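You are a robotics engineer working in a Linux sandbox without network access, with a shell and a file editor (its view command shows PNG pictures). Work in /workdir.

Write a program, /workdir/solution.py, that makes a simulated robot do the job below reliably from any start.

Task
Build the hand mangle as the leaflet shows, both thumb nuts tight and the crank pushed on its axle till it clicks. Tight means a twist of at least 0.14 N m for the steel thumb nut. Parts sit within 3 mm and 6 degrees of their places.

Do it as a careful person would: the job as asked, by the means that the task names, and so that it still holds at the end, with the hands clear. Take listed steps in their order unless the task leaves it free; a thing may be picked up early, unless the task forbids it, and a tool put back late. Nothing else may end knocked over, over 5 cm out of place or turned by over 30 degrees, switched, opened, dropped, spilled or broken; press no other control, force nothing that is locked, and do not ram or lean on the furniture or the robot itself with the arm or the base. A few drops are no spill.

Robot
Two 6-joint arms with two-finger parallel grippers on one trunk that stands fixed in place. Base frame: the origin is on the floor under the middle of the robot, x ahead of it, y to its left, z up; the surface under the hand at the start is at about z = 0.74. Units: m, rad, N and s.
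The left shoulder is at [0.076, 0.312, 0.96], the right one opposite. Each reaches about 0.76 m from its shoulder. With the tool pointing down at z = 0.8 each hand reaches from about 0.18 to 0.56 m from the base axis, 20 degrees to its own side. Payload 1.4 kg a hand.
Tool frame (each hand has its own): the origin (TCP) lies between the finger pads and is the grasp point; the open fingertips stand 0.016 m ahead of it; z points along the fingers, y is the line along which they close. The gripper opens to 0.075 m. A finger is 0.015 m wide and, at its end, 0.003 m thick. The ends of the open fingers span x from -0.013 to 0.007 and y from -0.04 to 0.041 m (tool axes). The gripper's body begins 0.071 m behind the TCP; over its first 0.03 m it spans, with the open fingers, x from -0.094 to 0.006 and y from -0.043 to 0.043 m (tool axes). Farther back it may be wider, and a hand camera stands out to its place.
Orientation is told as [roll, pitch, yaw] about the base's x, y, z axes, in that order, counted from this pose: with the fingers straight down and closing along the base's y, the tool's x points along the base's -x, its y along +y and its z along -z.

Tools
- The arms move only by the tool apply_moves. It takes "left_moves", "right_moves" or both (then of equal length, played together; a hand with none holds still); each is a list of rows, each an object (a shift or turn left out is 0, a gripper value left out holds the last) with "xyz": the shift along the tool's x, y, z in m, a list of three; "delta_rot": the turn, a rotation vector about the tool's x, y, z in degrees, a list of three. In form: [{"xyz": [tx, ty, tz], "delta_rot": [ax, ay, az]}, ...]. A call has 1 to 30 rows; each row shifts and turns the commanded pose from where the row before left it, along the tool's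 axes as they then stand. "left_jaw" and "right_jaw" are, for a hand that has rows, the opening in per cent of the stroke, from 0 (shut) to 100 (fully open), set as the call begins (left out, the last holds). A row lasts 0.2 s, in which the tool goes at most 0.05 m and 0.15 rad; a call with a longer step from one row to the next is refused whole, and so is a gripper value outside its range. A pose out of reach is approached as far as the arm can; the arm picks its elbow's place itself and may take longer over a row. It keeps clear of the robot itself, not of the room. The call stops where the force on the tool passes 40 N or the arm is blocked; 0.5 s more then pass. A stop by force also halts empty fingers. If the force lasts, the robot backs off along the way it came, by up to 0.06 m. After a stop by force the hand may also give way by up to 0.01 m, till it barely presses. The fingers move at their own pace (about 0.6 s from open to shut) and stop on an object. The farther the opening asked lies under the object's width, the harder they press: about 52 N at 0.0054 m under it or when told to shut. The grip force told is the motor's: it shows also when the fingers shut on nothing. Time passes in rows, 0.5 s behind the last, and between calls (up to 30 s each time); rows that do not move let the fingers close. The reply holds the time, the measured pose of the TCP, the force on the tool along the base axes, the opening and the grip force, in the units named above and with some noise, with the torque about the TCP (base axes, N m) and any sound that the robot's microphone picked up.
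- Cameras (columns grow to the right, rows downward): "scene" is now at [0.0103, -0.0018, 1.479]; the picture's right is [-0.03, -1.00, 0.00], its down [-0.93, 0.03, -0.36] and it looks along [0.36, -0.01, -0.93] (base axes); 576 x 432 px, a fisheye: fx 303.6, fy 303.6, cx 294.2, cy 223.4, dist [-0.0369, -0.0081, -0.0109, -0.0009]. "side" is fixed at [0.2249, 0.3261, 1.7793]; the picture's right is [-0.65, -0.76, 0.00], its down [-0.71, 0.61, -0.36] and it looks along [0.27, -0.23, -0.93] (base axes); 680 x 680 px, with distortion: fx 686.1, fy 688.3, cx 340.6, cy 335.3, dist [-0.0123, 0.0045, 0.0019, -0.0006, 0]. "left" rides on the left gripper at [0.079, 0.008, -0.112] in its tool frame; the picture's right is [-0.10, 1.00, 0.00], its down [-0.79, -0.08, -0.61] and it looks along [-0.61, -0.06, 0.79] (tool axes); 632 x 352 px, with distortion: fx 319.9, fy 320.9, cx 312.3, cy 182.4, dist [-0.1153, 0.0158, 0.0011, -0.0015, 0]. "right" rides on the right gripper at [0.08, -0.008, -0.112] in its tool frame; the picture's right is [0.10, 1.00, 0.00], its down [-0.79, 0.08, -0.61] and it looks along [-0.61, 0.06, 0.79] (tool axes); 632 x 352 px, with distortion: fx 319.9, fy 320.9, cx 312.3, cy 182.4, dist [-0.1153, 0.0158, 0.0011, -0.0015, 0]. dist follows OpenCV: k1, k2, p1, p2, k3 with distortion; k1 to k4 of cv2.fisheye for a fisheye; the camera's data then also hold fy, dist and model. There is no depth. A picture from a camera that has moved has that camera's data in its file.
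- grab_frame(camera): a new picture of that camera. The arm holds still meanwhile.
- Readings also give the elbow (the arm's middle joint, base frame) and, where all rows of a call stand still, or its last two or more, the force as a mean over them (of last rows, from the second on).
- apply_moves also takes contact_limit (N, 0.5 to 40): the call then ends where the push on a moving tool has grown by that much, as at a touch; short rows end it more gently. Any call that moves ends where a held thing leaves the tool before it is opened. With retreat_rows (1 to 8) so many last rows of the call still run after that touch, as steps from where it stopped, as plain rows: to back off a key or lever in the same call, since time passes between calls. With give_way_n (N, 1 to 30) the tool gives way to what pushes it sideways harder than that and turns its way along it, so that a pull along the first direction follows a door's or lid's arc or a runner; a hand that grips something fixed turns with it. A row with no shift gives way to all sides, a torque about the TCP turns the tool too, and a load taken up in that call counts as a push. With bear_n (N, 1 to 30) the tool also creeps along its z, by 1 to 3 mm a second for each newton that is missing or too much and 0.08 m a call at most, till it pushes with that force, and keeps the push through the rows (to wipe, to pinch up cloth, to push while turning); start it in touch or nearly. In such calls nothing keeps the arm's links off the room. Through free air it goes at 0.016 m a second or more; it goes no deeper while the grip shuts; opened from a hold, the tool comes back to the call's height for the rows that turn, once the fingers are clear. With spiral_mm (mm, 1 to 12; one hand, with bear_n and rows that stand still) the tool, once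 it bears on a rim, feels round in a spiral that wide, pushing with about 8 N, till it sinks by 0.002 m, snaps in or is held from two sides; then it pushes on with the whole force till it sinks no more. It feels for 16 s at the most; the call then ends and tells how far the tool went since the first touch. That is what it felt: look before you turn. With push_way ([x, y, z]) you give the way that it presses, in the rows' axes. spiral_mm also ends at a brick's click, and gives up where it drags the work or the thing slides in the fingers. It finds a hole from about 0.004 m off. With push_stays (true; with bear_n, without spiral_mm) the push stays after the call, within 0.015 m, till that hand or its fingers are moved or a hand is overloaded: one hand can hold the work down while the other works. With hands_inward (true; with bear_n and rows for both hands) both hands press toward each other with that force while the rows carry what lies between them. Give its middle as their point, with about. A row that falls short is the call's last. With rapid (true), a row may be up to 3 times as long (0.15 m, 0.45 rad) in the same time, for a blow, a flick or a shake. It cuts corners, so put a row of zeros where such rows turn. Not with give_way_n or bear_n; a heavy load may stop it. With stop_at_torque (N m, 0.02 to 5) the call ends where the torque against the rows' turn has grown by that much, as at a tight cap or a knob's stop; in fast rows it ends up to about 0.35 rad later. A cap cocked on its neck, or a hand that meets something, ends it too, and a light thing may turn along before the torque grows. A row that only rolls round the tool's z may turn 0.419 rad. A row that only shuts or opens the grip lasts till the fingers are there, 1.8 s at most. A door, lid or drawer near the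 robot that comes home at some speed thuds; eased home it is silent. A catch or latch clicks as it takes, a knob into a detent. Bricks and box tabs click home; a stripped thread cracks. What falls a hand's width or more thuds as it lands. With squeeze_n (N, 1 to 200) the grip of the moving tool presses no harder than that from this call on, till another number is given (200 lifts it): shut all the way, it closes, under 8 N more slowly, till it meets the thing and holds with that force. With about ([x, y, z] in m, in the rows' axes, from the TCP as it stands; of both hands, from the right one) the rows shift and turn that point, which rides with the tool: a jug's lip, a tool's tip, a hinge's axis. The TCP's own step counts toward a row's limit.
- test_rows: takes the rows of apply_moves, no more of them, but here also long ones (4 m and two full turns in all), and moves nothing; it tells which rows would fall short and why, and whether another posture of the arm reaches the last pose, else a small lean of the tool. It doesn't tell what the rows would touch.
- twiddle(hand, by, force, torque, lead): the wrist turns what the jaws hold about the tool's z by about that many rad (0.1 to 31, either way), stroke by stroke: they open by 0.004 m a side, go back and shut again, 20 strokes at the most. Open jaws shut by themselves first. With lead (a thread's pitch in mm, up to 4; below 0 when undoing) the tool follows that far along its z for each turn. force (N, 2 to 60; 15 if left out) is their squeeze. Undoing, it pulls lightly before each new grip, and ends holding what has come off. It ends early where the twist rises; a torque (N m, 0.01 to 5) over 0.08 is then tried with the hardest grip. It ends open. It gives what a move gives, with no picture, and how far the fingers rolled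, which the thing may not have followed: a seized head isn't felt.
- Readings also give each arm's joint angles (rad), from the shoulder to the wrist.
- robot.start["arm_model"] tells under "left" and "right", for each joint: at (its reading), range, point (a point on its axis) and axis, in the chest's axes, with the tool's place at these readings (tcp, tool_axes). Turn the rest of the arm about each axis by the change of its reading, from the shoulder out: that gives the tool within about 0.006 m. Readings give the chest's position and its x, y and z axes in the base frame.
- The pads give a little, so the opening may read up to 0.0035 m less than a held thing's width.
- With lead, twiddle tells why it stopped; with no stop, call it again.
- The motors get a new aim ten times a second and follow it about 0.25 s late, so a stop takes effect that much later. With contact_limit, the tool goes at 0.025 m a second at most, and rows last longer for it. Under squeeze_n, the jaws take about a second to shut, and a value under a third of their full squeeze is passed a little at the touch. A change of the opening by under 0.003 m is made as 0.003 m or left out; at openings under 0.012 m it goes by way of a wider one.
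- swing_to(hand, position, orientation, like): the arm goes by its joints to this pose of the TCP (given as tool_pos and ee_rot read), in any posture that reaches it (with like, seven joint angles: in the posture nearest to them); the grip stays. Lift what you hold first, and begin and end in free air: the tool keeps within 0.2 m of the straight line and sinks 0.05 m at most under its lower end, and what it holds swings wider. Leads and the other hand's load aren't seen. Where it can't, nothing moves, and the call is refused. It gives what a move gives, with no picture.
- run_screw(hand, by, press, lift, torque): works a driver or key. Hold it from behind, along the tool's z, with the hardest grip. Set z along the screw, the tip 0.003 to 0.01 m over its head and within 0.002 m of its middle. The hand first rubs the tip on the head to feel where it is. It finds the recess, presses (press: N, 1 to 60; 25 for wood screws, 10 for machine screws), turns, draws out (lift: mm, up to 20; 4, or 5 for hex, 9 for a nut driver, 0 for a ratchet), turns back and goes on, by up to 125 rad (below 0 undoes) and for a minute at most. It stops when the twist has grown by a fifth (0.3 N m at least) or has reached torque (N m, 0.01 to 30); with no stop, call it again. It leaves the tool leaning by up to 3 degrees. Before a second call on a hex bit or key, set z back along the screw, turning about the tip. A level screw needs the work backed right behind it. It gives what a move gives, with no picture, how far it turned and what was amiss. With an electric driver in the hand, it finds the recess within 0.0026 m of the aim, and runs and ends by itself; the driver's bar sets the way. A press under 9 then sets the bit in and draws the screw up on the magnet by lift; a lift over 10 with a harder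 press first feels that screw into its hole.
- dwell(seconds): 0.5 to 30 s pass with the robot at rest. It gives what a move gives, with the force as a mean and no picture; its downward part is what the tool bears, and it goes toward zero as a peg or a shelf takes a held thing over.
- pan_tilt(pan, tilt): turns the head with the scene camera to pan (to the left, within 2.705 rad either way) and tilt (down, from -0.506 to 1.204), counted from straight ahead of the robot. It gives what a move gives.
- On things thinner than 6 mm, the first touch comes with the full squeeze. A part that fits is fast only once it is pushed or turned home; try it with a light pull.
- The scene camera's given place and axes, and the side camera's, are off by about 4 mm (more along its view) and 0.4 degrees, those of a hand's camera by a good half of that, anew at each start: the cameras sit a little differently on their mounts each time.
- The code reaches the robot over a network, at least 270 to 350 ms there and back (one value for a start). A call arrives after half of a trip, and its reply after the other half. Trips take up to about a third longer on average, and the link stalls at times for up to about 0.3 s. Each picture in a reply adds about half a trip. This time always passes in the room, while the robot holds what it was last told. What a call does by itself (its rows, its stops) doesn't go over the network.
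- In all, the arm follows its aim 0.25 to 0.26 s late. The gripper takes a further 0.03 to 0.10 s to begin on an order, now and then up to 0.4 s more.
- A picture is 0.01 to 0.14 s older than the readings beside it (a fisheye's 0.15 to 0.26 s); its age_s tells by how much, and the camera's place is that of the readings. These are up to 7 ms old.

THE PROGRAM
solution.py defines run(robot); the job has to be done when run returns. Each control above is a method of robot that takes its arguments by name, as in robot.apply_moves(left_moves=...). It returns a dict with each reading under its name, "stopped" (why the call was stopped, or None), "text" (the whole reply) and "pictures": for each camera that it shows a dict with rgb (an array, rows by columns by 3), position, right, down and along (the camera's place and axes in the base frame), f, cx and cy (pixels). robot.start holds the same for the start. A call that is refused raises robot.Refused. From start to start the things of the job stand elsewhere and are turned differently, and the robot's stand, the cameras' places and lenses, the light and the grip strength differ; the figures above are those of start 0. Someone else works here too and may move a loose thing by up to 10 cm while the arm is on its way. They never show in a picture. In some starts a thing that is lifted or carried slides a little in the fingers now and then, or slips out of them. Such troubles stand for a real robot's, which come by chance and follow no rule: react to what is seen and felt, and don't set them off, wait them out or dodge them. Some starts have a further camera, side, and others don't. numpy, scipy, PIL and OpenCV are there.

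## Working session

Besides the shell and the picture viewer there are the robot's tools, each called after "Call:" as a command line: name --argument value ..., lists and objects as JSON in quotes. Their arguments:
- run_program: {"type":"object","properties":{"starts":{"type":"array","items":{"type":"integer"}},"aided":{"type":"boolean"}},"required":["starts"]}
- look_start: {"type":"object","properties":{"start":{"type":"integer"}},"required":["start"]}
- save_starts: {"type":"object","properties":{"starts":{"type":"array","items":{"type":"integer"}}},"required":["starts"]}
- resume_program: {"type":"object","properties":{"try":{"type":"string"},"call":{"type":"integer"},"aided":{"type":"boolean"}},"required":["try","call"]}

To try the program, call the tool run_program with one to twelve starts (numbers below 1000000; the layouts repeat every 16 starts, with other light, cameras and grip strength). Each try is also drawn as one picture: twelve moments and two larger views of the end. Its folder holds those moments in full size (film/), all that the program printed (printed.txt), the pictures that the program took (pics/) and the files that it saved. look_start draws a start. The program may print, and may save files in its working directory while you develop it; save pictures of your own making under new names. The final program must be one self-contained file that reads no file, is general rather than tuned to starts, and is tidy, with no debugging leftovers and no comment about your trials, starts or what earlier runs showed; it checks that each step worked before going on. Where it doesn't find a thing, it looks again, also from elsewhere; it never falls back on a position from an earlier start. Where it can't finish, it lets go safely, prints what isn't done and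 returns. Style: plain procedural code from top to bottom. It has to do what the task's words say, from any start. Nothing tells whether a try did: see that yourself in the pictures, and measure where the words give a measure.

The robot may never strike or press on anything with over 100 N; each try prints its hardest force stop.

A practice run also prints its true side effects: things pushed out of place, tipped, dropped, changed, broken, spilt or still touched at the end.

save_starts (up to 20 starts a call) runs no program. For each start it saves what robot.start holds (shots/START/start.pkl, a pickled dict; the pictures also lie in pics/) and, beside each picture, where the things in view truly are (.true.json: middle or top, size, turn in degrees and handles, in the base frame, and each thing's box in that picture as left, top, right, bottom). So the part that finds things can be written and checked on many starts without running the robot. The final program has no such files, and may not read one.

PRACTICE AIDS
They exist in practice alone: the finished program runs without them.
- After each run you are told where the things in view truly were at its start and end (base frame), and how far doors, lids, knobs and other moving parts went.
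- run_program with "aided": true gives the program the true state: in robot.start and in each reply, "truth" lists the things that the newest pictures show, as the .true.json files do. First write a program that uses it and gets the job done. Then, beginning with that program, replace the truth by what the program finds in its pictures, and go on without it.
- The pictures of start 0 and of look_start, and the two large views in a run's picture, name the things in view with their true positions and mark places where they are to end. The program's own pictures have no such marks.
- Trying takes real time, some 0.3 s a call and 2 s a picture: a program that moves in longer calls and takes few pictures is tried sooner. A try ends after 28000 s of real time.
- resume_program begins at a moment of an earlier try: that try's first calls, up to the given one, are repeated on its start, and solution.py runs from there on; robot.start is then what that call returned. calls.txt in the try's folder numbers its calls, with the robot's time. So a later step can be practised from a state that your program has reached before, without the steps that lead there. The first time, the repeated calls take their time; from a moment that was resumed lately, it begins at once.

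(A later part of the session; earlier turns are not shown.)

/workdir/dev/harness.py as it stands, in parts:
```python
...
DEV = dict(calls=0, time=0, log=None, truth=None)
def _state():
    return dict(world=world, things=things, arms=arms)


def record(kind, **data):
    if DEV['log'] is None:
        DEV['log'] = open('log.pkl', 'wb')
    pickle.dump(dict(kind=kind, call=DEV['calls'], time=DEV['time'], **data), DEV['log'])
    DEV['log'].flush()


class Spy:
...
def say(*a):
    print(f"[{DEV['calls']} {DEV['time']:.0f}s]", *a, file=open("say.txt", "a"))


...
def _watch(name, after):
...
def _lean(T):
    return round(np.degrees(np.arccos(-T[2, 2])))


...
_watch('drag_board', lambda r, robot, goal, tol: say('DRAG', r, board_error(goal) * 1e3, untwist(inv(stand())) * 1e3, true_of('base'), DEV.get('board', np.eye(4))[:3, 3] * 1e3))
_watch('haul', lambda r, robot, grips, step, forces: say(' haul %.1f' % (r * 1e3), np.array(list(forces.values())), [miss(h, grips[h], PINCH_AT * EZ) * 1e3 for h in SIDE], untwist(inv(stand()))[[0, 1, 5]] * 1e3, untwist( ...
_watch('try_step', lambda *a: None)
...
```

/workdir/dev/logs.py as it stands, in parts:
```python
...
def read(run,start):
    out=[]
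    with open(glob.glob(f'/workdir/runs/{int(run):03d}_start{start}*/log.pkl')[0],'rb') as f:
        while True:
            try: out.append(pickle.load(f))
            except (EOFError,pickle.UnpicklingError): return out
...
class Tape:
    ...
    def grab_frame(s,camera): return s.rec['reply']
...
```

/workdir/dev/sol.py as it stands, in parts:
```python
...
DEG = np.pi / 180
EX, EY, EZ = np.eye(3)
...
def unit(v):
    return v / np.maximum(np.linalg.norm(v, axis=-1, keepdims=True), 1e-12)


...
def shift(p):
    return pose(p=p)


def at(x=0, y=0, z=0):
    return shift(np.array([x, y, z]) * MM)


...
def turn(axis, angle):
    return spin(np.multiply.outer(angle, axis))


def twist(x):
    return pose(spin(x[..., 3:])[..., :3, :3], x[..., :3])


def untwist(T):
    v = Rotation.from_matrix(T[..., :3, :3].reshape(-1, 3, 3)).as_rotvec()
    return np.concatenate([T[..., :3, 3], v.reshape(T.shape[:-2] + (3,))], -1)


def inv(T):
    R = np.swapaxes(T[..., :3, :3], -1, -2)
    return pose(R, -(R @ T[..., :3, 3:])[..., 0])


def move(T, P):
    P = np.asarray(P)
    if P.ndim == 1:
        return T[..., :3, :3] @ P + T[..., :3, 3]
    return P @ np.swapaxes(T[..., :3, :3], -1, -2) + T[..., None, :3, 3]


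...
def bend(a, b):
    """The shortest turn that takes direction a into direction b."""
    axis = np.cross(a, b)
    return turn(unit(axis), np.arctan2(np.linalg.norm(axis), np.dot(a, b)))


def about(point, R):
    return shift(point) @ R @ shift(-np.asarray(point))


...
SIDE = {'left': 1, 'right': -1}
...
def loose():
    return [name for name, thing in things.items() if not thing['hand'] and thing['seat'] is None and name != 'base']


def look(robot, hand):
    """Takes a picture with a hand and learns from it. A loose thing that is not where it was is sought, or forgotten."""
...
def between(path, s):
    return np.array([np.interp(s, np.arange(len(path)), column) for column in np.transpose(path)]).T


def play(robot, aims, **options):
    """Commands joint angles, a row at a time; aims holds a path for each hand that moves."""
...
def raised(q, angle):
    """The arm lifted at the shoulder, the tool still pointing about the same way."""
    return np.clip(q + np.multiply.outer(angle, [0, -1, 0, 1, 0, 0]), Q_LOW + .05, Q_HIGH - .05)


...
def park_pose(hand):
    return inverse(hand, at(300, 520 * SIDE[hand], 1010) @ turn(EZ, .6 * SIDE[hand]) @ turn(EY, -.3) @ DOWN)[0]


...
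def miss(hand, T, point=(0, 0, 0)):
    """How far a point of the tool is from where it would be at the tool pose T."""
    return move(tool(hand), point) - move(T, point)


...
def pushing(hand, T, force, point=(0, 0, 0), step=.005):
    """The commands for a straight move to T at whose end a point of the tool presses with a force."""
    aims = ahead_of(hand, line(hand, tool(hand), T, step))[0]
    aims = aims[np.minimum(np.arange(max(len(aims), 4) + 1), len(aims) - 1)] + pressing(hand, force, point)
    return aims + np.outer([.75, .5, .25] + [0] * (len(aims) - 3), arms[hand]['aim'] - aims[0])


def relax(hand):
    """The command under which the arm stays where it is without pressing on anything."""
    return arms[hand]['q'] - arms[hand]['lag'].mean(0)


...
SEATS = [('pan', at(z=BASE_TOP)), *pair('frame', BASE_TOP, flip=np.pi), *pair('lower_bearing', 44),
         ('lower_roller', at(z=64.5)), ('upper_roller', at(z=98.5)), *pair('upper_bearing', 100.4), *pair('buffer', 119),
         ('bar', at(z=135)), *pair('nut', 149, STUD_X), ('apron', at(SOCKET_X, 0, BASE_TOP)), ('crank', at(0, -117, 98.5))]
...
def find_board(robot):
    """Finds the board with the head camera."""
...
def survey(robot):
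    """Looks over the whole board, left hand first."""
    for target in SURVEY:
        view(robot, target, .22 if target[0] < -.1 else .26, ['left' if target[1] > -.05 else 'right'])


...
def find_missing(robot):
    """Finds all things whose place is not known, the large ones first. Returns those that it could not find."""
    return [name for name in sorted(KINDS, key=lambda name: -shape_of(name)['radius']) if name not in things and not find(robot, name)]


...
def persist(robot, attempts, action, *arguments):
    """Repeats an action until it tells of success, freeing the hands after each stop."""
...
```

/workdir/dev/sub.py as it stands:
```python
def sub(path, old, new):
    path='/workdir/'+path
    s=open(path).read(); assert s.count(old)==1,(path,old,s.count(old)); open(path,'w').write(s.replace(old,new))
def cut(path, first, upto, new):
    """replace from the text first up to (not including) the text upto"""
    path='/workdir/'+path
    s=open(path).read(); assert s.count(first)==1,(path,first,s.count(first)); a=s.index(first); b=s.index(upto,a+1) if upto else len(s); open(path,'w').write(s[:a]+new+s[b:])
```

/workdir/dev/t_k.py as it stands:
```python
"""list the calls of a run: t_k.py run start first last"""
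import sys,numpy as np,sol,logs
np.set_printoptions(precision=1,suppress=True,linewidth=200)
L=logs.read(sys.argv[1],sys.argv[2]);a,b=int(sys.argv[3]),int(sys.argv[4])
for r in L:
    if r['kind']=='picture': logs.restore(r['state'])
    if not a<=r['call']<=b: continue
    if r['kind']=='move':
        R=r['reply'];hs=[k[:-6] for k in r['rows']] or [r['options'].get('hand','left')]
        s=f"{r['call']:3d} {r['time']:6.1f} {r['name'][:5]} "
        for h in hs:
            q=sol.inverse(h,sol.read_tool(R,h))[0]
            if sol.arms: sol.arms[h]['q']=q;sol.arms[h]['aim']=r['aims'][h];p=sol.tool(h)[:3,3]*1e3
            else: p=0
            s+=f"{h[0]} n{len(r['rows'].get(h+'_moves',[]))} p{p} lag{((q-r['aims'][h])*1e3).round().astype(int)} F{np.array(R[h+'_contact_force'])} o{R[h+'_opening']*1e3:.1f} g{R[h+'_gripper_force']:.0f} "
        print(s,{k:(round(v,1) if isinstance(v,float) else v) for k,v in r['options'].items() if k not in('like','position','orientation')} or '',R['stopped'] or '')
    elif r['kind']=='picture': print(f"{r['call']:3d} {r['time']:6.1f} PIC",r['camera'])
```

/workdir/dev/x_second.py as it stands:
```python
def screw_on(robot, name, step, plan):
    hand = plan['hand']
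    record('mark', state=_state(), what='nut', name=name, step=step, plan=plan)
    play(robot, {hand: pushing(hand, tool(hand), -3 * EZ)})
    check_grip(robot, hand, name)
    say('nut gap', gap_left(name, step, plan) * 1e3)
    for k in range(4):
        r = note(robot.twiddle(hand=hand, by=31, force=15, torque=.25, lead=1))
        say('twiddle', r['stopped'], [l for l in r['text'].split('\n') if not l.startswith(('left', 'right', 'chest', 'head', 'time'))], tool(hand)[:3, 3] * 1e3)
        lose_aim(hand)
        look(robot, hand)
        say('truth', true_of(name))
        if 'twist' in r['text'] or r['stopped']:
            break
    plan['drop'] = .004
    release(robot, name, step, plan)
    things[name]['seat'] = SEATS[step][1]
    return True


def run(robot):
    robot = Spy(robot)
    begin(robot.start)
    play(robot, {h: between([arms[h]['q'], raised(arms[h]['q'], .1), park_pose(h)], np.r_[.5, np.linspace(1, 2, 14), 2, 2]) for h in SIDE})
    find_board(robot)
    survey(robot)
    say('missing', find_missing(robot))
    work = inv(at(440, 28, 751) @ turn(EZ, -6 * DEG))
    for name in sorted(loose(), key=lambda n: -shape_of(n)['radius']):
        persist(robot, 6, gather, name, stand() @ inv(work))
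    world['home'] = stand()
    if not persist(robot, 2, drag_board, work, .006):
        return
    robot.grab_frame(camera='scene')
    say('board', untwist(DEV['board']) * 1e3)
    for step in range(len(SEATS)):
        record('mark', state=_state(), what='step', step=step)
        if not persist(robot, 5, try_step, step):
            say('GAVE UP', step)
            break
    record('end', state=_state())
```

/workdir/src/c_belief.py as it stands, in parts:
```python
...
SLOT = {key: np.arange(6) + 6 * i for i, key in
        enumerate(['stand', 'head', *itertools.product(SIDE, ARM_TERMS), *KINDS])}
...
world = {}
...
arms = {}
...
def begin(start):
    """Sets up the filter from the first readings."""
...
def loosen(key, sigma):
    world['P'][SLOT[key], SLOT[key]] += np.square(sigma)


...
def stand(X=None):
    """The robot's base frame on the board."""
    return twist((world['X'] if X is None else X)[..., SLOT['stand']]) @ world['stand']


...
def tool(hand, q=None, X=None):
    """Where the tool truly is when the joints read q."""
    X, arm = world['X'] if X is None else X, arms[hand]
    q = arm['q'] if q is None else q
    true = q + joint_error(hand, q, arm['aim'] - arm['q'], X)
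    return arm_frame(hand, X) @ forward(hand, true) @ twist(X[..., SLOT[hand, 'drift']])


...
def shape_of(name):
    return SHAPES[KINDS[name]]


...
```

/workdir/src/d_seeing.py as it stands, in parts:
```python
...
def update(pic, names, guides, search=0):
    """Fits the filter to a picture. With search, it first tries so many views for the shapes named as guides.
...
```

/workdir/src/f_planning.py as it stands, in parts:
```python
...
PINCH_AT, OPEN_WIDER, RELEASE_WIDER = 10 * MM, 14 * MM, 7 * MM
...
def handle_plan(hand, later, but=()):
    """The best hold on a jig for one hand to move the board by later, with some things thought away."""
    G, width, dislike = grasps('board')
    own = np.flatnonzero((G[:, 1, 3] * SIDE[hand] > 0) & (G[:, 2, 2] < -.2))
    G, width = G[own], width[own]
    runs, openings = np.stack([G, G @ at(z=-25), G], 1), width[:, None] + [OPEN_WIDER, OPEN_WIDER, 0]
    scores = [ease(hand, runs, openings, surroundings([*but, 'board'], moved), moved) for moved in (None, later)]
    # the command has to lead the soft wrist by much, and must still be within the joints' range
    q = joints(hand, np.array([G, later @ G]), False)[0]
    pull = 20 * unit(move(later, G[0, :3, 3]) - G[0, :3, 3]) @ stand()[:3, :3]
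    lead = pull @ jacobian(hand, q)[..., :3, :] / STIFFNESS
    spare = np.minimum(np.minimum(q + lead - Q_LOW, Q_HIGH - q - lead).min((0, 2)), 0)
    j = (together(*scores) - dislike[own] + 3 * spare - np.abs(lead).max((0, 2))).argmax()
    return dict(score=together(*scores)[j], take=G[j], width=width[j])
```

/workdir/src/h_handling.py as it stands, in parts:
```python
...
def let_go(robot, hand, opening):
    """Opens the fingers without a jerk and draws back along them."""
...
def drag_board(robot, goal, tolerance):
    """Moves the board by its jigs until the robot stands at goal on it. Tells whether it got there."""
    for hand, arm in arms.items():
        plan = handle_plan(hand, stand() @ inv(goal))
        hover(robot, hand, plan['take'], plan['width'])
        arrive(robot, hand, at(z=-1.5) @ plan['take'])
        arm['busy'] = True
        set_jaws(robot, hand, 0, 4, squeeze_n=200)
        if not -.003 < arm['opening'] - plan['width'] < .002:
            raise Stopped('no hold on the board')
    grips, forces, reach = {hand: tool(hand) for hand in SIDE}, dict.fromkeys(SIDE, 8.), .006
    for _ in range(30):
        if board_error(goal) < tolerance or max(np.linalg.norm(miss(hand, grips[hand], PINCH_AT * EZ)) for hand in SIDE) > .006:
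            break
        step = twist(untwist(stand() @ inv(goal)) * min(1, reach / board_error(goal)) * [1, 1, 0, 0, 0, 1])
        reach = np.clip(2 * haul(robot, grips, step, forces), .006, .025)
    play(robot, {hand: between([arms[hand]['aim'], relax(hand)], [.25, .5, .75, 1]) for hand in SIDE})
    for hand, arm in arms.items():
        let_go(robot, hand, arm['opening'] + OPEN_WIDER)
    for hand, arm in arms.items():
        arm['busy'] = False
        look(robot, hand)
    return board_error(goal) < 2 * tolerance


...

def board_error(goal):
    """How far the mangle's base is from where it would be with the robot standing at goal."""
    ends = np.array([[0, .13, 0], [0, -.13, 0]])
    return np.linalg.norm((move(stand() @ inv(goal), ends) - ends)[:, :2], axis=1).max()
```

```bash
cd /workdir/dev; cat > /tmp/e.py <<'E'
from sub import *
cut('src/h_handling.py', "    grips, forces, reach = {hand: tool(hand)", "def board_error(goal):", '''    grips, pulls = {hand: tool(hand) for hand in SIDE}, dict.fromkeys(SIDE, 5.)
    for _ in range(30):
        if board_error(goal) < tolerance or any(arm['opening'] < .02 for arm in arms.values()):
            break
        haul(robot, grips, twist(untwist(stand() @ inv(goal)) * min(1, .015 / board_error(goal)) * [1, 1, 0, 0, 0, 1]), pulls)
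    play(robot, {hand: between([arms[hand]['aim'], relax(hand)], [.25, .5, .75, 1]) for hand in SIDE})
    follow_board(grips)
    for hand, arm in arms.items():
        let_go(robot, hand, arm['opening'] + OPEN_WIDER)
    for hand, arm in arms.items():
        arm['busy'] = False
        look(robot, hand)
    return board_error(goal) < 2 * tolerance


def haul(robot, grips, step, pulls):
    """Moves the gripped board by one step, learning the pull that this takes. Pulling upward too eases the friction."""
    ways = {hand: unit((step @ T - T)[:3, 3]) for hand, T in grips.items()}
    paths = {hand: pushing(hand, step @ grips[hand], pulls[hand] * ways[hand] + (pulls[hand] + 2) * EZ, PINCH_AT * EZ, .004) for hand in SIDE}
    count = max(len(path) for path in paths.values())
    play(robot, {hand: between(path, np.linspace(0, len(path) - 1, count)) for hand, path in paths.items()})
    for hand in SIDE:
        pulls[hand] = np.clip(pulls[hand] - 80 * miss(hand, step @ grips[hand], PINCH_AT * EZ) @ ways[hand], 0, 13)
    follow_board(grips)


def follow_board(grips):
    """Reckons where the board is from the two hands that hold it."""
    holds, tips = (move(np.array(poses), PINCH_AT * EZ) * [1, 1, 0] for poses in ([*grips.values()], [tool(hand) for hand in SIDE]))
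    swing = about(holds.mean(0), bend(unit(holds[1] - holds[0]), unit(tips[1] - tips[0])))
    world['stand'] = inv(shift((tips - holds).mean(0)) @ swing) @ stand()
    world['X'][SLOT['stand']] = 0
    loosen('stand', np.array([1.5, 1.5, 0, 0, 0, 4]) * 1e-3)


''')
sub('src/f_planning.py', "pull = 20 * unit(move(later, G[0, :3, 3]) - G[0, :3, 3]) @ stand()[:3, :3]", "pull = 12 * (unit(move(later, G[0, :3, 3]) - G[0, :3, 3]) + EZ) @ stand()[:3, :3]")
sub('dev/harness.py', "_watch('haul', lambda r, robot, grips, step, forces: say(' haul %.1f' % (r * 1e3), np.array(list(forces.values())), [miss(h, grips[h], PINCH_AT * EZ) * 1e3 for h in SIDE], untwist(inv(stand()))[[0, 1, 5]] * 1e3, untwist(DEV.get('board', np.eye(4)))[[0, 1, 5]] * 1e3, [_lean(tool(h)) for h in SIDE]))",
 "_watch('haul', lambda r, robot, grips, step, forces: say(' haul', np.array(list(forces.values())), *[miss(h, grips[h], PINCH_AT * EZ) * 1e3 for h in SIDE], untwist(inv(stand()))[[0, 1, 5]] * 1e3, [_lean(tool(h)) for h in SIDE]))")
E
python3 /tmp/e.py; cat sub.py; cat ../runs/011_start1/calls.txt | head -20; cd ..
```

```text
def sub(path, old, new):
    path='/workdir/'+path
    s=open(path).read(); assert s.count(old)==1,(path,old,s.count(old)); open(path,'w').write(s.replace(old,new))
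def cut(path, first, upto, new):
    """replace from the text first up to (not including) the text upto"""
    path='/workdir/'+path
    s=open(path).read(); assert s.count(first)==1,(path,first,s.count(first)); a=s.index(first); b=s.index(upto,a+1) if upto else len(s); open(path,'w').write(s[:a]+new+s[b:])
1 4.1 s apply_moves
2 5.6 s pan_tilt
3 6.9 s dwell
4 7.2 s grab_frame
5 13.0 s apply_moves
6 13.2 s grab_frame
7 16.6 s apply_moves
8 16.9 s grab_frame
9 19.2 s apply_moves
10 19.5 s grab_frame
11 22.1 s apply_moves
12 22.4 s grab_frame
13 24.9 s apply_moves
14 25.2 s grab_frame
15 31.2 s apply_moves
16 35.5 s apply_moves
17 35.8 s grab_frame
18 38.8 s apply_moves
19 39.1 s grab_frame
20 41.9 s apply_movesTraceback (most recent call last):
  File "/tmp/e.py", line 1, in <module>
    from sub import *
ModuleNotFoundError: No module named 'sub'
```

```bash
cd /workdir/dev; PYTHONPATH=. python3 /tmp/e.py
cat > mkresume.py <<'E'
"""mkresume.py run start [call]: lists the marks of a run, or writes dev/resume.py holding the state of the mark at that call"""
import sys,pickle,base64,zlib,logs
L=[r for r in logs.read(sys.argv[1],sys.argv[2]) if r['kind']=='mark']
if len(sys.argv)<4:
    print([(r['call'],r['what'],r.get('step')) for r in L])
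else:
    r=[r for r in L if r['call']==int(sys.argv[3])][-1]
    open('resume.py','w').write("\nimport base64, zlib\nRESUME = pickle.loads(zlib.decompress(base64.b64decode(%r)))\n"%base64.b64encode(zlib.compress(pickle.dumps(r))))
    print(r['call'],r['what'],r.get('step'))
E
cat >> harness.py <<'E'


RESUME = None


def mark(what, **data):
    record('mark', state=_state(), what=what, dev={k: DEV[k] for k in ('board', 'bar_moved') if k in DEV}, **data)


def resume():
    for k, v in RESUME['state'].items():
        globals()[k].clear()
        globals()[k].update(v)
    DEV.update(RESUME['dev'], calls=RESUME['call'])
    return RESUME
E
python3 - <<'E'
from sub import *
cut('dev/x_second.py','def run(robot):',None,'''def run(robot):
    robot = Spy(robot)
    R = resume() if RESUME else dict(what='begin')
    work = inv(at(440, 28, 751) @ turn(EZ, -6 * DEG))
    if R['what'] == 'begin':
        begin(robot.start)
        play(robot, {h: between([arms[h]['q'], raised(arms[h]['q'], .1), park_pose(h)], np.r_[.5, np.linspace(1, 2, 14), 2, 2]) for h in SIDE})
        find_board(robot)
        survey(robot)
        say('missing', find_missing(robot))
        for name in sorted(loose(), key=lambda n: -shape_of(n)['radius']):
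            persist(robot, 6, gather, name, stand() @ inv(work))
        world['home'] = stand()
    if R['what'] in ('begin', 'drag'):
        mark('drag')
        if not persist(robot, 2, drag_board, work, .006):
            return
        robot.grab_frame(camera='scene')
        say('board', untwist(DEV['board']) * 1e3)
    if R['what'] == 'nut':
        screw_on(robot, R['name'], R['step'], R['plan'])
        R['step'] += 1
    for step in range(R.get('step', 0), len(SEATS)):
        mark('step', step=step)
        if not persist(robot, 4, try_step, step):
            say('GAVE UP', step)
            break
    mark('end')
''')
sub('dev/x_second.py',"record('mark', state=_state(), what='nut', name=name, step=step, plan=plan)","mark('nut', name=name, step=step, plan=plan)")
E
cd ..; ./mk dev/harness.py dev/x_second.py
```

```text
2202 solution.py
```

Call:
run_program --starts '[1,7]' --aided true

```text
start 1: the program ran to its end; ended at 838 s after 371 calls; force stops 0; side effects: none; picture: runs/012_start1/film.png
truly, at the start (base frame, m): drip pan middle [0.595, -0.365, 0.76], turned 0.0 degrees; side frame middle [0.65, 0.165, 0.798], turned 0.0 degrees; lower bearing middle [0.333, 0.089, 0.756], turned 104.0 degrees; upper bearing middle [0.524, 0.193, 0.765], turned 47.0 degrees; rubber buffer middle [0.428, -0.345, 0.759], turned 119.0 degrees; side frame middle [0.575, 0.165, 0.798], turned 0.0 degrees; lower bearing middle [0.484, 0.047, 0.76], turned -165.0 degrees; upper bearing middle [0.347, -0.155, 0.765], turned -168.0 degrees; rubber buffer middle [0.654, -0.435, 0.748], turned 138.0 degrees; lower roller middle [0.53, 0.311, 0.768], turned -90.0 degrees; upper roller middle [0.519, 0.247, 0.768], turned -90.0 degrees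; pressure bar middle [0.405, -0.04, 0.766], turned -90.0 degrees; feed apron middle [0.592, -0.233, 0.779], turned 163.0 degrees; steel thumb nut middle [0.466, -0.399, 0.759], turned -27.0 degrees; steel thumb nut middle [0.428, -0.19, 0.759], turned -26.0 degrees; mangle crank middle [0.458, -0.27, 0.763], turned -90.0 degrees
truly, at the end (base frame, m): drip pan middle [0.448, 0.025, 0.782], turned 84.0 degrees; side frame middle [0.439, -0.07, 0.82], turned 84.0 degrees; lower bearing middle [0.459, 0.123, 0.804], turned 84.0 degrees; upper bearing middle [0.403, 0.255, 0.765], turned 40.0 degrees; rubber buffer middle [0.248, -0.269, 0.759], turned 113.0 degrees; side frame middle [0.459, 0.123, 0.82], turned -96.0 degrees; lower bearing middle [0.44, -0.07, 0.804], turned -97.0 degrees; upper bearing middle [0.221, -0.217, 0.765], turned 174.0 degrees; rubber buffer middle [0.227, -0.152, 0.759], turned -133.0 degrees; lower roller middle [0.42, 0.371, 0.768], turned -96.0 degrees; upper roller middle [0.404, 0.309, 0.768], turned -96.0 degrees; pressure bar middle [0.259, 0.037, 0.766], turned -96.0 degrees; feed apron middle [0.423, -0.176, 0.779], turned 157.0 degrees; steel thumb nut middle [0.279, -0.327, 0.759], turned -33.0 degrees; steel thumb nut middle [0.265, -0.115, 0.759], turned -33.0 degrees; mangle crank middle [0.286, -0.198, 0.763], turned -96.0 degrees

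start 7: the program ran to its end; ended at 2326 s after 1078 calls; force stops 0; side effects: mangle frame1 is still touched; picture: runs/012_start7/film.png
truly, at the start (base frame, m): drip pan middle [0.545, -0.315, 0.76], turned 0.0 degrees; side frame middle [0.6, 0.215, 0.798], turned 0.0 degrees; lower bearing middle [0.415, 0.108, 0.76], turned -150.0 degrees; upper bearing middle [0.413, 0.063, 0.765], turned 91.0 degrees; rubber buffer middle [0.395, -0.128, 0.759], turned -1.0 degrees; side frame middle [0.525, 0.215, 0.798], turned 0.0 degrees; lower bearing middle [0.348, 0.195, 0.76], turned 12.0 degrees; upper bearing middle [0.298, -0.038, 0.765], turned -26.0 degrees; rubber buffer middle [0.341, -0.251, 0.759], turned 14.0 degrees; lower roller middle [0.48, 0.361, 0.768], turned -90.0 degrees; upper roller middle [0.469, 0.297, 0.768], turned -90.0 degrees; pressure bar middle [0.355, 0.01, 0.766], turned -90.0 degrees; feed apron middle [0.545, -0.235, 0.779], turned 0.0 degrees; steel thumb nut middle [0.381, -0.358, 0.759], turned 159.0 degrees; steel thumb nut middle [0.48, -0.183, 0.759], turned -69.0 degrees; mangle crank middle [0.408, -0.22, 0.763], turned -90.0 degrees
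truly, at the end (base frame, m): drip pan middle [0.34, -0.297, 0.76], turned -6.0 degrees; side frame middle [0.478, 0.216, 0.771], turned 151.0 degrees; lower bearing middle [0.322, 0.126, 0.76], turned -156.0 degrees; upper bearing middle [0.323, 0.188, 0.765], turned 173.0 degrees; rubber buffer middle [0.278, -0.107, 0.759], turned -7.0 degrees; side frame middle [0.444, 0.129, 0.959], turned 84.0 degrees; lower bearing middle [0.265, 0.219, 0.76], turned 6.0 degrees; upper bearing middle [0.226, -0.122, 0.765], turned -6.0 degrees; rubber buffer middle [0.212, -0.224, 0.759], turned 8.0 degrees; lower roller middle [0.413, 0.371, 0.768], turned -96.0 degrees; upper roller middle [0.395, 0.308, 0.768], turned -96.0 degrees; pressure bar middle [0.434, 0.056, 0.786], turned -94.0 degrees; feed apron middle [0.325, -0.1, 0.779], turned 84.0 degrees; steel thumb nut middle [0.278, -0.226, 0.759], turned 139.0 degrees; steel thumb nut middle [0.357, -0.17, 0.759], turned -75.0 degrees; mangle crank middle [0.475, -0.183, 0.763], turned 84.0 degrees
```

```bash
cd /workdir; sed -n '/haul/,$p' runs/012_start1/say.txt | cut -c1-230
```

```text
[91 256s]  haul [5.8 6.2] [-0.1  0.6  0.8] [ 0.1 -0.6  1.9] [590.9 -26.8   2.6] [32, 43]
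[92 258s]  haul [6.6 7.3] [-0.1  0.5  0.8] [ 0.1 -0.5  2.1] [589.1 -26.1   0.1] [32, 43]
[93 260s]  haul [7.4 8.3] [-0.1  0.6  0.9] [ 0.1 -0.6  1.9] [586.  -24.9  -5. ] [32, 42]
[94 262s]  haul [8.  8.9] [-0.1  0.5  0.9] [ 0.1 -0.5  1.7] [580.5 -23.  -16. ] [31, 41]
[95 264s]  haul [8.6 9.4] [-0.1  0.3  0.9] [ 0.1 -0.3  1.9] [574.  -20.9 -26.3] [31, 41]
[96 266s]  haul [9.2 9.9] [-0.   0.2  1. ] [ 0.  -0.2  2. ] [567.3 -18.7 -37.2] [31, 41]
[97 268s]  haul [ 9.7 10.3] [-0.1  0.3  1.1] [ 0.1 -0.3  1.9] [559.4 -15.7 -47.1] [31, 41]
[98 270s]  haul [10.  10.5] [-0.   0.2  0.9] [ 0.  -0.2  1.8] [549.1 -11.3 -56.9] [31, 40]
[99 272s]  haul [10.1 10.4] [-0.   0.2  1.1] [ 0.  -0.2  1.6] [536.   -5.8 -69.4] [30, 40]
[100 273s]  haul [10.3 10.4] [ 0.  -0.   1.5] [-0.   0.   1.4] [524.1  -1.  -82.1] [31, 40]
[101 275s]  haul [10.5 10.3] [-0.1  0.3  1.3] [ 0.1 -0.3  1.2] [511.6   4.2 -91.6] [30, 40]
[102 277s]  haul [10.7 10.4] [-0.   0.1  1.6] [ 0.  -0.1  1.1] [499.9   9.2 -99.6] [31, 40]
[103 279s]  haul [11.  10.3] [-0.   0.   1.8] [ 0.  -0.   1.2] [ 486.9   14.  -107.6] [31, 40]
[104 281s]  haul [11.  10.2] [-0.   0.1  1.1] [ 0.  -0.1  1. ] [ 472.1   19.1 -109.6] [30, 40]
[105 283s]  haul [11.2 10.4] [-0.   0.   1.6] [ 0.  -0.   0.9] [ 460.7   23.3 -110.3] [31, 40]
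[106 284s]  haul [11.5 10.7] [ 0.  -0.   1.2] [-0.   0.   0.8] [ 450.2   26.1 -106.9] [31, 41]
[107 286s]  haul [11.7 10.8] [-0.   0.1  1.5] [ 0.  -0.1  0.8] [ 441.8   28.1 -104.6] [30, 40]
[116 297s] DRAG True 5.1727155838182215 [ 444.7   27.3  751.4   -0.     0.  -108.2] None [449.   27.1 751. ]
[117 297s] board [ 449.    27.1  751.     0.     0.  -104.7]
[117 297s] PLAN 0 pan right score 0.94 w 2 drop 0.0 lean 10 10
[125 322s]  pick True o 2.2
[133 339s]  lined [0. 0. 0.] [ 0.2 -0.1 11.6] 0.4 true [ 0.3 -3.1 43. ] yaw 83.0 tilt 0 est-true [-0.1  3.  -0.4]
[138 347s]  retrace pan [9.  4.7]
[139 347s]  sink False [1.7 0.  4.1] 2.1
[150 369s]  lined [0. 0. 0.] [ 0.2  0.3 11.6] 0.7 true [-0.8 -2.2 43. ] yaw 84.0 tilt 0 est-true [ 0.7  2.6 -0.4]
[152 374s]  sink True [ 0.5  0.4 -0.2] 1.0
[156 378s]  RELEASE pan True 1.3 true [-0.8 -2.2 31. ] yaw 84.0 tilt 0 est-true [ 0.2  2.2 -0.6]
[156 378s] PLAN 1 frame_1 left score 1.27 w 16 drop 0.0 lean 20 20
[163 400s]  pick True o 15.6
[173 419s]  lined [0. 0. 0.] [ -0.6  -0.3 140.8] 0.8 true [  1.1  94.6 208. ] yaw -96.0 tilt 0 est-true [-2.   2.2  1.8]
[186 443s]  sink False [-2.5 -0.1  4. ] 2.7
[191 456s]  lined [0. 0. 0.] [  0.1  -0.4 139.9] 0.6 true [  2.1  94.7 208. ] yaw -96.0 tilt 0 est-true [-1.8  2.3  0.9]
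[195 462s]  sink False [  0.8  -0.8 138.5] 1.1
[198 467s]  lined [1.1 0.  0. ] [  1.4  -0.1 139.8] 1.5 true [  3.1  94.8 208. ] yaw -96.0 tilt 0 est-true [-1.6  2.1  0.9]
[202 473s]  sink False [  0.8  -0.2 138.7] 1.0
[207 481s]  lined [-1.1  0.   0. ] [ -1.1   0.5 141.2] 1.3 true [  0.9  96.5 209. ] yaw -96.0 tilt 0 est-true [-1.9  1.2  1.2]
[216 500s]  sink True [-2.   0.7  0.7] 2.2
[220 505s]  RELEASE frame_1 True 0.4 true [-1.1 96.3 69. ] yaw -96.0 tilt 0 est-true [-0.1  1.5 -0.1]
[220 505s] PLAN 2 frame_2 left score 1.22 w 16 drop 0.0 lean 40 40
[226 522s]  pick True o 15.6
[238 546s]  lined [0. 0. 0.] [ -0.6   0.8 138.6] 1.0 true [ -0.7 -98.7 207. ] yaw 84.0 tilt 0 est-true [0.4 3.  0.6]
[246 563s]  sink True [-2.6  0.1  0.1] 2.7
[250 568s]  RELEASE frame_2 True 1.2 true [ -0.8 -97.7  69. ] yaw 85.0 tilt 0 est-true [-0.1  1.1  0.5]
[250 568s] PLAN 3 lower_bearing_2 left score 1.15 w 26 drop 0.0 lean 40 40
[257 588s]  pick True o 25.5
[267 607s]  lined [0. 0. 0.] [ 0.7  0.7 78. ] 1.0 true [ -1.   95.3 131. ] yaw 84.0 tilt 0 est-true [0.4 3.3 0.4]
[271 616s]  sink True [0.4 2.4 0.3] 2.6
[275 621s]  RELEASE lower_bearing_2 True 0.9 true [-1.2 97.3 53. ] yaw 84.0 tilt 0 est-true [-0.3  1.2  0.3]
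[275 621s] PLAN 4 lower_bearing_1 left score 0.75 w 26 drop 0.022 lean 50 50
[282 642s]  pick True o 25.5
[290 658s]  retrace apron [9.4 0.7]
[292 662s]  lined [0. 0. 0.] [-0.3 -0.4 77. ] 0.6 true [ -1.8 -97.8 130. ] yaw -96.0 tilt 0 est-true [1.3 1.  0.4]
[296 670s]  sink True [ 0.2  0.7 20.2] 0.9
[300 675s]  RELEASE lower_bearing_1 True 0.5 true [ -1.9 -96.8  53. ] yaw -96.0 tilt 0 est-true [1.6 1.1 0.5]
[300 675s] PLAN 5 lower_roller left score 1.28 w 34 drop 0.0 lean 10 14
[307 697s]  pick True o 33.4
[310 707s] Stopped in line_up off course
[315 716s]  retrace lower_roller [5.2 3.9]
[322 728s]  retrace lower_roller [9.2 7. ]
[322 728s]  laid [-58.8 341.2  16.8] true [-58.8 339.6  17. ] yaw -96.0 tilt 90 est-true [-0.   1.6 -0.2]
[322 728s] freed
[322 728s] PLAN 5 lower_roller left score 1.28 w 34 drop 0.0 lean 10 14
[329 747s]  pick True o 33.4
[333 757s]  retrace lower_roller [5.1 5.9]
[335 762s] Stopped in line_up off course
[346 782s]  laid [-59.4 340.9  16.8] true [-56.7 338.8  17. ] yaw -96.0 tilt 90 est-true [-2.7  2.  -0.2]
[346 782s] freed
[346 782s] PLAN 5 lower_roller left score 1.28 w 34 drop 0.0 lean 10 14
[353 800s]  pick True o 33.4
[356 810s] Stopped in line_up off course
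[361 819s]  retrace lower_roller [7.3 3.1]
[368 831s]  laid [-53.6 345.3  16.8] true [-64.8 339.   17. ] yaw -96.0 tilt 90 est-true [11.2  6.3 -0.2]
[368 831s] freed
[368 831s] PLAN 5 lower_roller left score 1.28 w 34 drop 0.0 lean 10 14
[371 837s]  retrace lower_roller [8.7 6.6]
[371 837s]  come_to failed lower_roller [-48.  340.6  16.8]
[371 837s]  pick False o 47.5
[371 837s] GAVE UP 5
```

View /workdir/runs/012_start1/film.png

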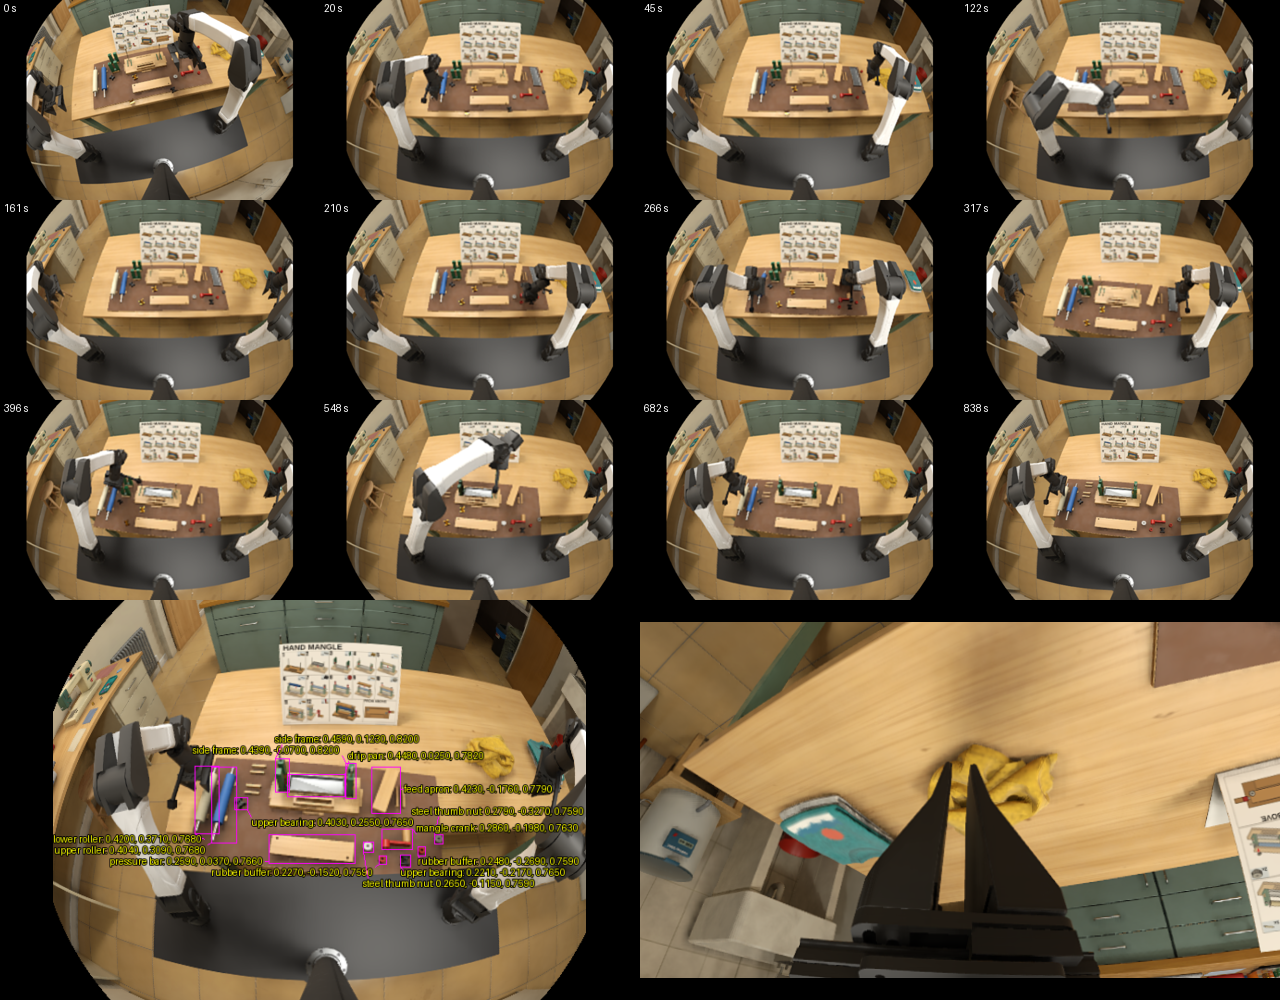

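```bash
cd /workdir/dev; python3 t_k.py 12 1 304 311 | cut -c1-200; python3 t_k.py 12 1 329 336| cut -c1-200; sed -n '/DRAG/,$p' ../runs/012_start7/say.txt | cut -c1-200 | head -120
```

```text
304  689.2 apply l n13 p[-67.4 344.2  27.8] lag[  1 -34 -12  25 -10 -10] F[-0.7 -0.5  0.9] o48.4 g0   
305  693.1 apply l n15 p[-66.2 342.7  27. ] lag[  0 -31 -16  28 -12 -13] F[ 1.  -0.5  0.6] o48.4 g0   
306  695.4 apply l n6 p[-66.1 340.9  26.8] lag[  1 -31 -15  28 -15  -9] F[-0.1  0.4  3.2] o33.4 g56  {'left_jaw': 0.0, 'squeeze_n': 200} 
307  697.4 apply l n6 p[-74.7 339.7  53.5] lag[  1  32  18   4  -8 -12] F[-0.1 -0.3 -5.5] o33.4 g55   
308  702.9 apply l n23 p[-17.6   6.  158.4] lag[  3 -28   3 106  -6  -1] F[-4.1  5.  -0.5] o33.7 g56   
309  702.9 PIC left
310  706.7 apply l n12 p[-16.3   6.9 152.4] lag[  7 -58 -41 136 -15 -10] F[-4.1  1.4 12.4] o33.4 g56   
311  708.1 dwell l n0 p[-16.2   7.  152.4] lag[ 3 -8 -7 15 -9 -7] F[-4.8  3.4 10.9] o33.4 g56  {'seconds': 0.6} 
329  747.4 apply l n6 p[-66.5 338.7  48.7] lag[ -7  48  20 -10  -8  -9] F[-0.1  1.1 -4.8] o33.4 g56   
330  752.9 apply l n23 p[-22.    7.6 146.5] lag[ -1 -10  35  66 -24  -7] F[-4.3  3.2 -2.5] o33.4 g56   
331  752.9 PIC left
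332  756.8 apply l n13 p[-22.4   4.  133.4] lag[  4 -21   9 110 -49 -27] F[-3.7  1.5  0.6] o33.4 g56   
333  756.8 PIC left
334  756.8 PIC left
335  761.7 apply l n13 p[-24.4   5.2 134.7] lag[ 12 -25   2 130 -64 -26] F[-6.2  0.1  4.2] o33.4 g56   
336  763.0 dwell l n0 p[-24.4   5.4 134.1] lag[  4  -1  16  12 -18 -12] F[-4.8  0.9  4.4] o33.4 g56  {'seconds': 0.6} 
[366 810s] DRAG True 3.768079589305449 [ 443.2   27.8  751.8    0.     0.  -100.2] None [442.   25.1 751. ]
[367 810s] board [ 442.    25.1  751.     0.     0.  -104.7]
[370 820s]  retrace apron [ 5.  10.1]
[370 820s] find pan True [-190.5  -29.8    9. ] true [ -68.9 -330.1    9. ] yaw -6.0 tilt 0 est-true [-121.7  300.3    0. ]
[370 820s] PLAN 0 pan left score 0.96 w 56 drop 0.0 lean 10 10
[377 842s]  pick True o 53.6
[379 847s]  retrace bar [4.  6.4]
[379 847s]  retrace pan [1.1 4.7]
[382 852s]  retrace pan [2.1 5.8]
[385 857s]  retrace pan [2.2 5.8]
[388 862s]  retrace pan [1.8 5.8]
[391 867s]  retrace pan [1.8 5.8]
[394 871s]  retrace pan [2.3 6.2]
[395 871s]  lined [0. 0. 0.] [-12.    3.7   6.4] 12.7 true [ -68.8 -331.1    9. ] yaw -6.0 tilt 0 est-true [ 57.4 334.5  28.4]
[399 878s]  retrace pan [1.7 5.7]
[400 878s]  sink False [-12.5   3.5   2.1] 13.1
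[403 885s]  retrace pan [1.9 6.2]
[406 889s]  retrace pan [1.9 6.2]
[409 894s]  retrace pan [2.1 6.2]
[412 899s]  retrace pan [2.6 6.2]
[415 904s]  retrace pan [2.1 6.5]
[416 904s]  lined [0. 0. 0.] [-12.    7.5   5.1] 14.8 true [ -68.8 -331.1    9. ] yaw -6.0 tilt 0 est-true [ 57.7 338.4  27.1]
[420 910s]  retrace pan [1.7 6.5]
[421 910s]  sink False [-12.3   7.7   1.8] 15.1
[424 917s]  retrace pan [2.4 6.5]
[427 922s]  retrace pan [2.2 6.5]
[430 927s]  retrace pan [2.2 6.5]
[433 932s]  retrace pan [2.2 6.5]
[436 937s]  retrace pan [2.4 6.2]
[437 937s]  lined [1.1 0.  0. ] [-12.6   6.9   7.2] 15.1 true [ -68.8 -331.1    9. ] yaw -6.0 tilt 0 est-true [ 57.3 337.8  29.2]
[441 944s]  retrace pan [2.4 6.2]
[442 944s]  sink False [-12.9   6.6   6.6] 15.1
[445 950s]  retrace pan [2.3 6.2]
[448 955s]  retrace pan [2.7 6.2]
[451 960s]  retrace pan [2.2 6.5]
[454 965s]  retrace pan [2.4 6.2]
[457 970s]  retrace pan [2.3 6.5]
[458 970s]  lined [-1.1  0.   0. ] [-13.    7.2   6.5] 15.0 true [ -68.9 -330.1    9. ] yaw -6.0 tilt 0 est-true [ 56.8 337.   28.4]
[462 979s]  sink True [-16.4  18.   -6.7] 26.1
[466 984s]  retrace pan [1.9 5.5]
[467 984s]  RELEASE pan True 0.0 true [ -68.9 -330.1    9. ] yaw -6.0 tilt 0 est-true [ 69.4 330.   22. ]
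[467 984s] PLAN 1 frame_1 left score 1.27 w 16 drop 0.0 lean 20 20
[474 1006s]  pick True o 15.7
[484 1026s]  lined [0. 0. 0.] [  0.4   0.6 138.3] 0.7 true [  1.8  97.6 207. ] yaw -96.0 tilt 1 est-true [-0.2 -0.6  0.3]
[494 1046s]  sink False [ 2.3  0.9 18.8] 2.6
[505 1069s]  lined [0. 0. 0.] [ -0.3   0.9 136.6] 0.9 true [  1.8  97.6 206. ] yaw -96.0 tilt 1 est-true [-0.5 -0.1 -0.4]
[515 1088s]  sink False [ 1.4  0.6 19.1] 1.6
[522 1105s]  lined [1.1 0.  0. ] [  1.1   0.2 138.5] 1.2 true [  2.8  97.7 207. ] yaw -96.0 tilt 1 est-true [-0.6 -0.6  0.5]
[526 1111s]  sink False [  1.1   0.2 137.4] 1.2
[535 1128s]  lined [-1.1  0.   0. ] [ -1.4   0.4 137.7] 1.5 true [  0.8  97.5 206. ] yaw -96.0 tilt 1 est-true [-1.2 -0.3  0.7]
[544 1145s]  sink False [-2.2  0.8 19.8] 2.4
[551 1161s]  lined [0.  1.1 0. ] [  0.1   1.7 140.9] 1.7 true [  5.7  99.1 206. ] yaw -96.0 tilt 4 est-true [-5.  -0.2  3.9]
[555 1167s]  sink False [  0.1   1.6 140.2] 1.7
[558 1172s]  retrace frame_1 [ 9.7 11.5]
[565 1184s]  lined [ 0.  -1.1  0. ] [ -0.   -1.4 137.6] 1.5 true [  1.   95.5 207. ] yaw -97.0 tilt 1 est-true [-0.6  0.2 -0.4]
[569 1190s]  sink False [  0.5  -1.8 136.9] 1.9
[580 1212s]  lined [1.5 1.5 0. ] [  0.5   0.8 133.6] 1.1 true [  0.8  97.5 203. ] yaw -96.0 tilt 1 est-true [-0.3  0.4 -0.4]
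[586 1222s]  sink False [ -0.1   1.1 122.7] 1.1
[591 1231s]  lined [-1.5 -1.5 -0. ] [ -1.3  -1.6 138.2] 2.2 true [ -1.   95.3 207. ] yaw -96.0 tilt 1 est-true [-1.2  0.3  0.2]
[595 1237s]  sink False [ -1.3  -1.8 137.6] 2.3
[604 1254s]  lined [ 1.5 -1.5  0. ] [  2.3  -0.9 138.3] 2.4 true [  2.9  96.7 207. ] yaw -95.0 tilt 1 est-true [-1.5 -0.6  0.3]
[608 1260s]  sink False [  2.6  -0.9 138. ] 2.7
[619 1281s]  lined [-1.5  1.5  0. ] [ -0.4   0.9 135.2] 1.1 true [  0.8  97.5 203. ] yaw -95.0 tilt 1 est-true [-2.1  0.6  1.2]
[628 1299s]  sink False [ 0.2  1.1 19.9] 1.4
[629 1304s] Stopped in try_step does not go in
[639 1322s]  retrace frame_1 [3.  6.9]
[639 1322s]  laid False None
[639 1322s] freed
[647 1340s]  retrace frame_2 [3.9 0. ]
[647 1340s]  retrace crank [3.5 0.2]
[651 1350s]  retrace nut_2 [6.2 4.4]
[653 1354s]  retrace crank [4.5 0.3]
[661 1380s]  retrace nut_2 [9.8 6.3]
[661 1380s] find frame_1 True [-60.7 195.8  15.7] true [-60.8 195.6  16. ] yaw 174.0 tilt 100 est-true [ 0.   0.2 -0.3]
[661 1380s] PLAN 1 frame_1 left score -5.71 w 56 drop 0.0 lean 39 60
[661 1380s] STAGE frame_1 [-60.7 195.8  15.7] up [ 0.   1.  -0.2] ('left', np.float64(4.6), array([-200.,  118.,    0.]), array([0., 0., 1.]), 39, 60)
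[668 1402s]  pick True o 55.6
[676 1418s]  laid [-199.2  120.    47. ] true [-198.6  119.8   47. ] yaw 84.0 tilt 0 est-true [-0.5  0.2 -0. ]
[676 1418s] PLAN 1 frame_2 left score 1.27 w 16 drop 0.0 lean 20 20
[682 1434s]  pick True o 15.7
[688 1447s]  lined [0. 0. 0.] [ -0.3  -0.  130.4] 0.3 true [  0.8  97.5 198. ] yaw -96.0 tilt 1 est-true [-1.3 -0.4  1.3]
[697 1464s]  sink False [-1.1  0.3 20.4] 1.4
[706 1484s]  lined [0. 0. 0.] [  0.    0.1 138.4] 0.1 true [  0.8  97.5 206. ] yaw -95.0 tilt 0 est-true [-1.9  0.1  1.4]
[716 1503s]  sink False [ 0.2  0.3 20.1] 0.8
[721 1515s]  lined [1.1 0.  0. ] [  0.9   0.2 140.4] 1.0 true [  0.8  97.5 208. ] yaw -96.0 tilt 0 est-true [-1.2  0.3  1.4]
[732 1536s]  sink False [ 1.9  0.3 19.5] 2.3
[737 1548s]  lined [-1.1  0.   0. ] [ -1.   -0.7 139. ] 1.2 true [ -1.1  96.3 207. ] yaw -95.0 tilt 1 est-true [-1.   0.3  1. ]
[748 1569s]  sink False [ 3.3 -0.2 19.3] 3.5
[755 1585s]  lined [0.  1.1 0. ] [ -0.2   1.7 141.8] 1.8 true [ -1.4  99.3 210. ] yaw -96.0 tilt 1 est-true [-0.4  0.1  0.8]
[759 1591s]  sink False [ -1.6   2.1 137.4] 2.7
[762 1596s]  lined [ 0.  -1.1  0. ] [ -0.3  -0.8 138.3] 0.9 true [ -1.1  96.3 206. ] yaw -95.0 tilt 1 est-true [-0.4  0.3  1.3]
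[773 1616s]  sink False [ 2.   0.5 19.4] 2.2
[778 1628s]  lined [1.5 1.5 0. ] [  1.7   2.2 138.6] 2.8 true [  0.6  99.5 207. ] yaw -96.0 tilt 1 est-true [0.2 0.3 0.6]
[789 1649s]  sink False [ 6.3  0.6 18.7] 6.4
[798 1668s]  lined [-1.5 -1.5 -0. ] [ -1.7  -0.7 139.1] 2.0 true [ -3.1  96.1 208. ] yaw -96.0 tilt 3 est-true [0.3 0.3 0.1]
[802 1674s]  sink False [ -1.4  -1.1 137.6] 1.9
[807 1683s]  lined [ 1.5 -1.5  0. ] [  1.6  -1.5 139.3] 2.2 true [  1.   95.5 208. ] yaw -96.0 tilt 3 est-true [-0.5  0.3  0.3]
[811 1689s]  sink False [  1.7  -1.8 137.9] 2.5
[816 1698s]  lined [-1.5  1.5  0. ] [ -2.1   1.5 139.6] 2.7 true [ -2.3  98.2 208. ] yaw -96.0 tilt 3 est-true [-0.7  0.7  0.6]
[820 1704s]  sink False [ -1.7   1.2 138. ] 2.2
[821 1706s] Stopped in try_step does not go in
[831 1724s]  retrace frame_2 [2.5 8. ]
[831 1724s]  laid False None
[831 1724s] freed
[839 1742s]  retrace crank [3.9 0.3]
[898 1929s]  retrace crank [3.2 0.3]
[947 2091s] find frame_2 False False None
[947 2091s] PLAN 1 frame_1 left score 1.29 w 16 drop 0.0 lean 20 20
[956 2116s]  pick True o 15.7
[962 2128s]  lined [0. 0. 0.] [ -0.3   0.1 138.2] 0.4 true [  0.7  98.5 206. ] yaw 84.0 tilt 0 est-true [-1.7 -0.8  1.2]
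[966 2134s]  sink False [ -0.3   0.1 137.7] 0.5
[973 2146s]  lined [0. 0. 0.] [ -0.1   0.  138.9] 0.1 true [  1.8  97.6 207. ] yaw 84.0 tilt 0 est-true [-2.4 -0.2  0.9]
[977 2152s]  sink False [  0.   -0.1 138.3] 0.2
[986 2169s]  lined [1.1 0.  0. ] [  1.6   0.4 139.2] 1.7 true [  3.8  97.8 207. ] yaw 84.0 tilt 0 est-true [-2.7 -0.1  1.2]
[990 2175s]  sink False [  2.4   0.5 138.3] 2.5
[995 2184s]  lined [-1.1  0.   0. ] [ -1.1   0.6 138.8] 1.3 true [ -0.2  97.4 206. ] yaw 85.0 tilt 1 est-true [-1.7  0.6  1.8]
[999 2190s]  sink False [ -1.1   0.5 138.5] 1.3
[1002 2195s]  lined [0.  1.1 0. ] [ -0.2   1.6 139.1] 1.7 true [  1.7  98.6 207. ] yaw 84.0 tilt 0 est-true [-2.1 -0.1  1.1]
[1006 2201s]  sink False [  0.2   1.6 138.1] 1.8
[1015 2217s]  lined [ 0.  -1.1  0. ] [ -0.7  -0.7 139. ] 1.1 true [  0.9  96.5 206. ] yaw 84.0 tilt 0 est-true [-2.2 -0.2  2. ]
```

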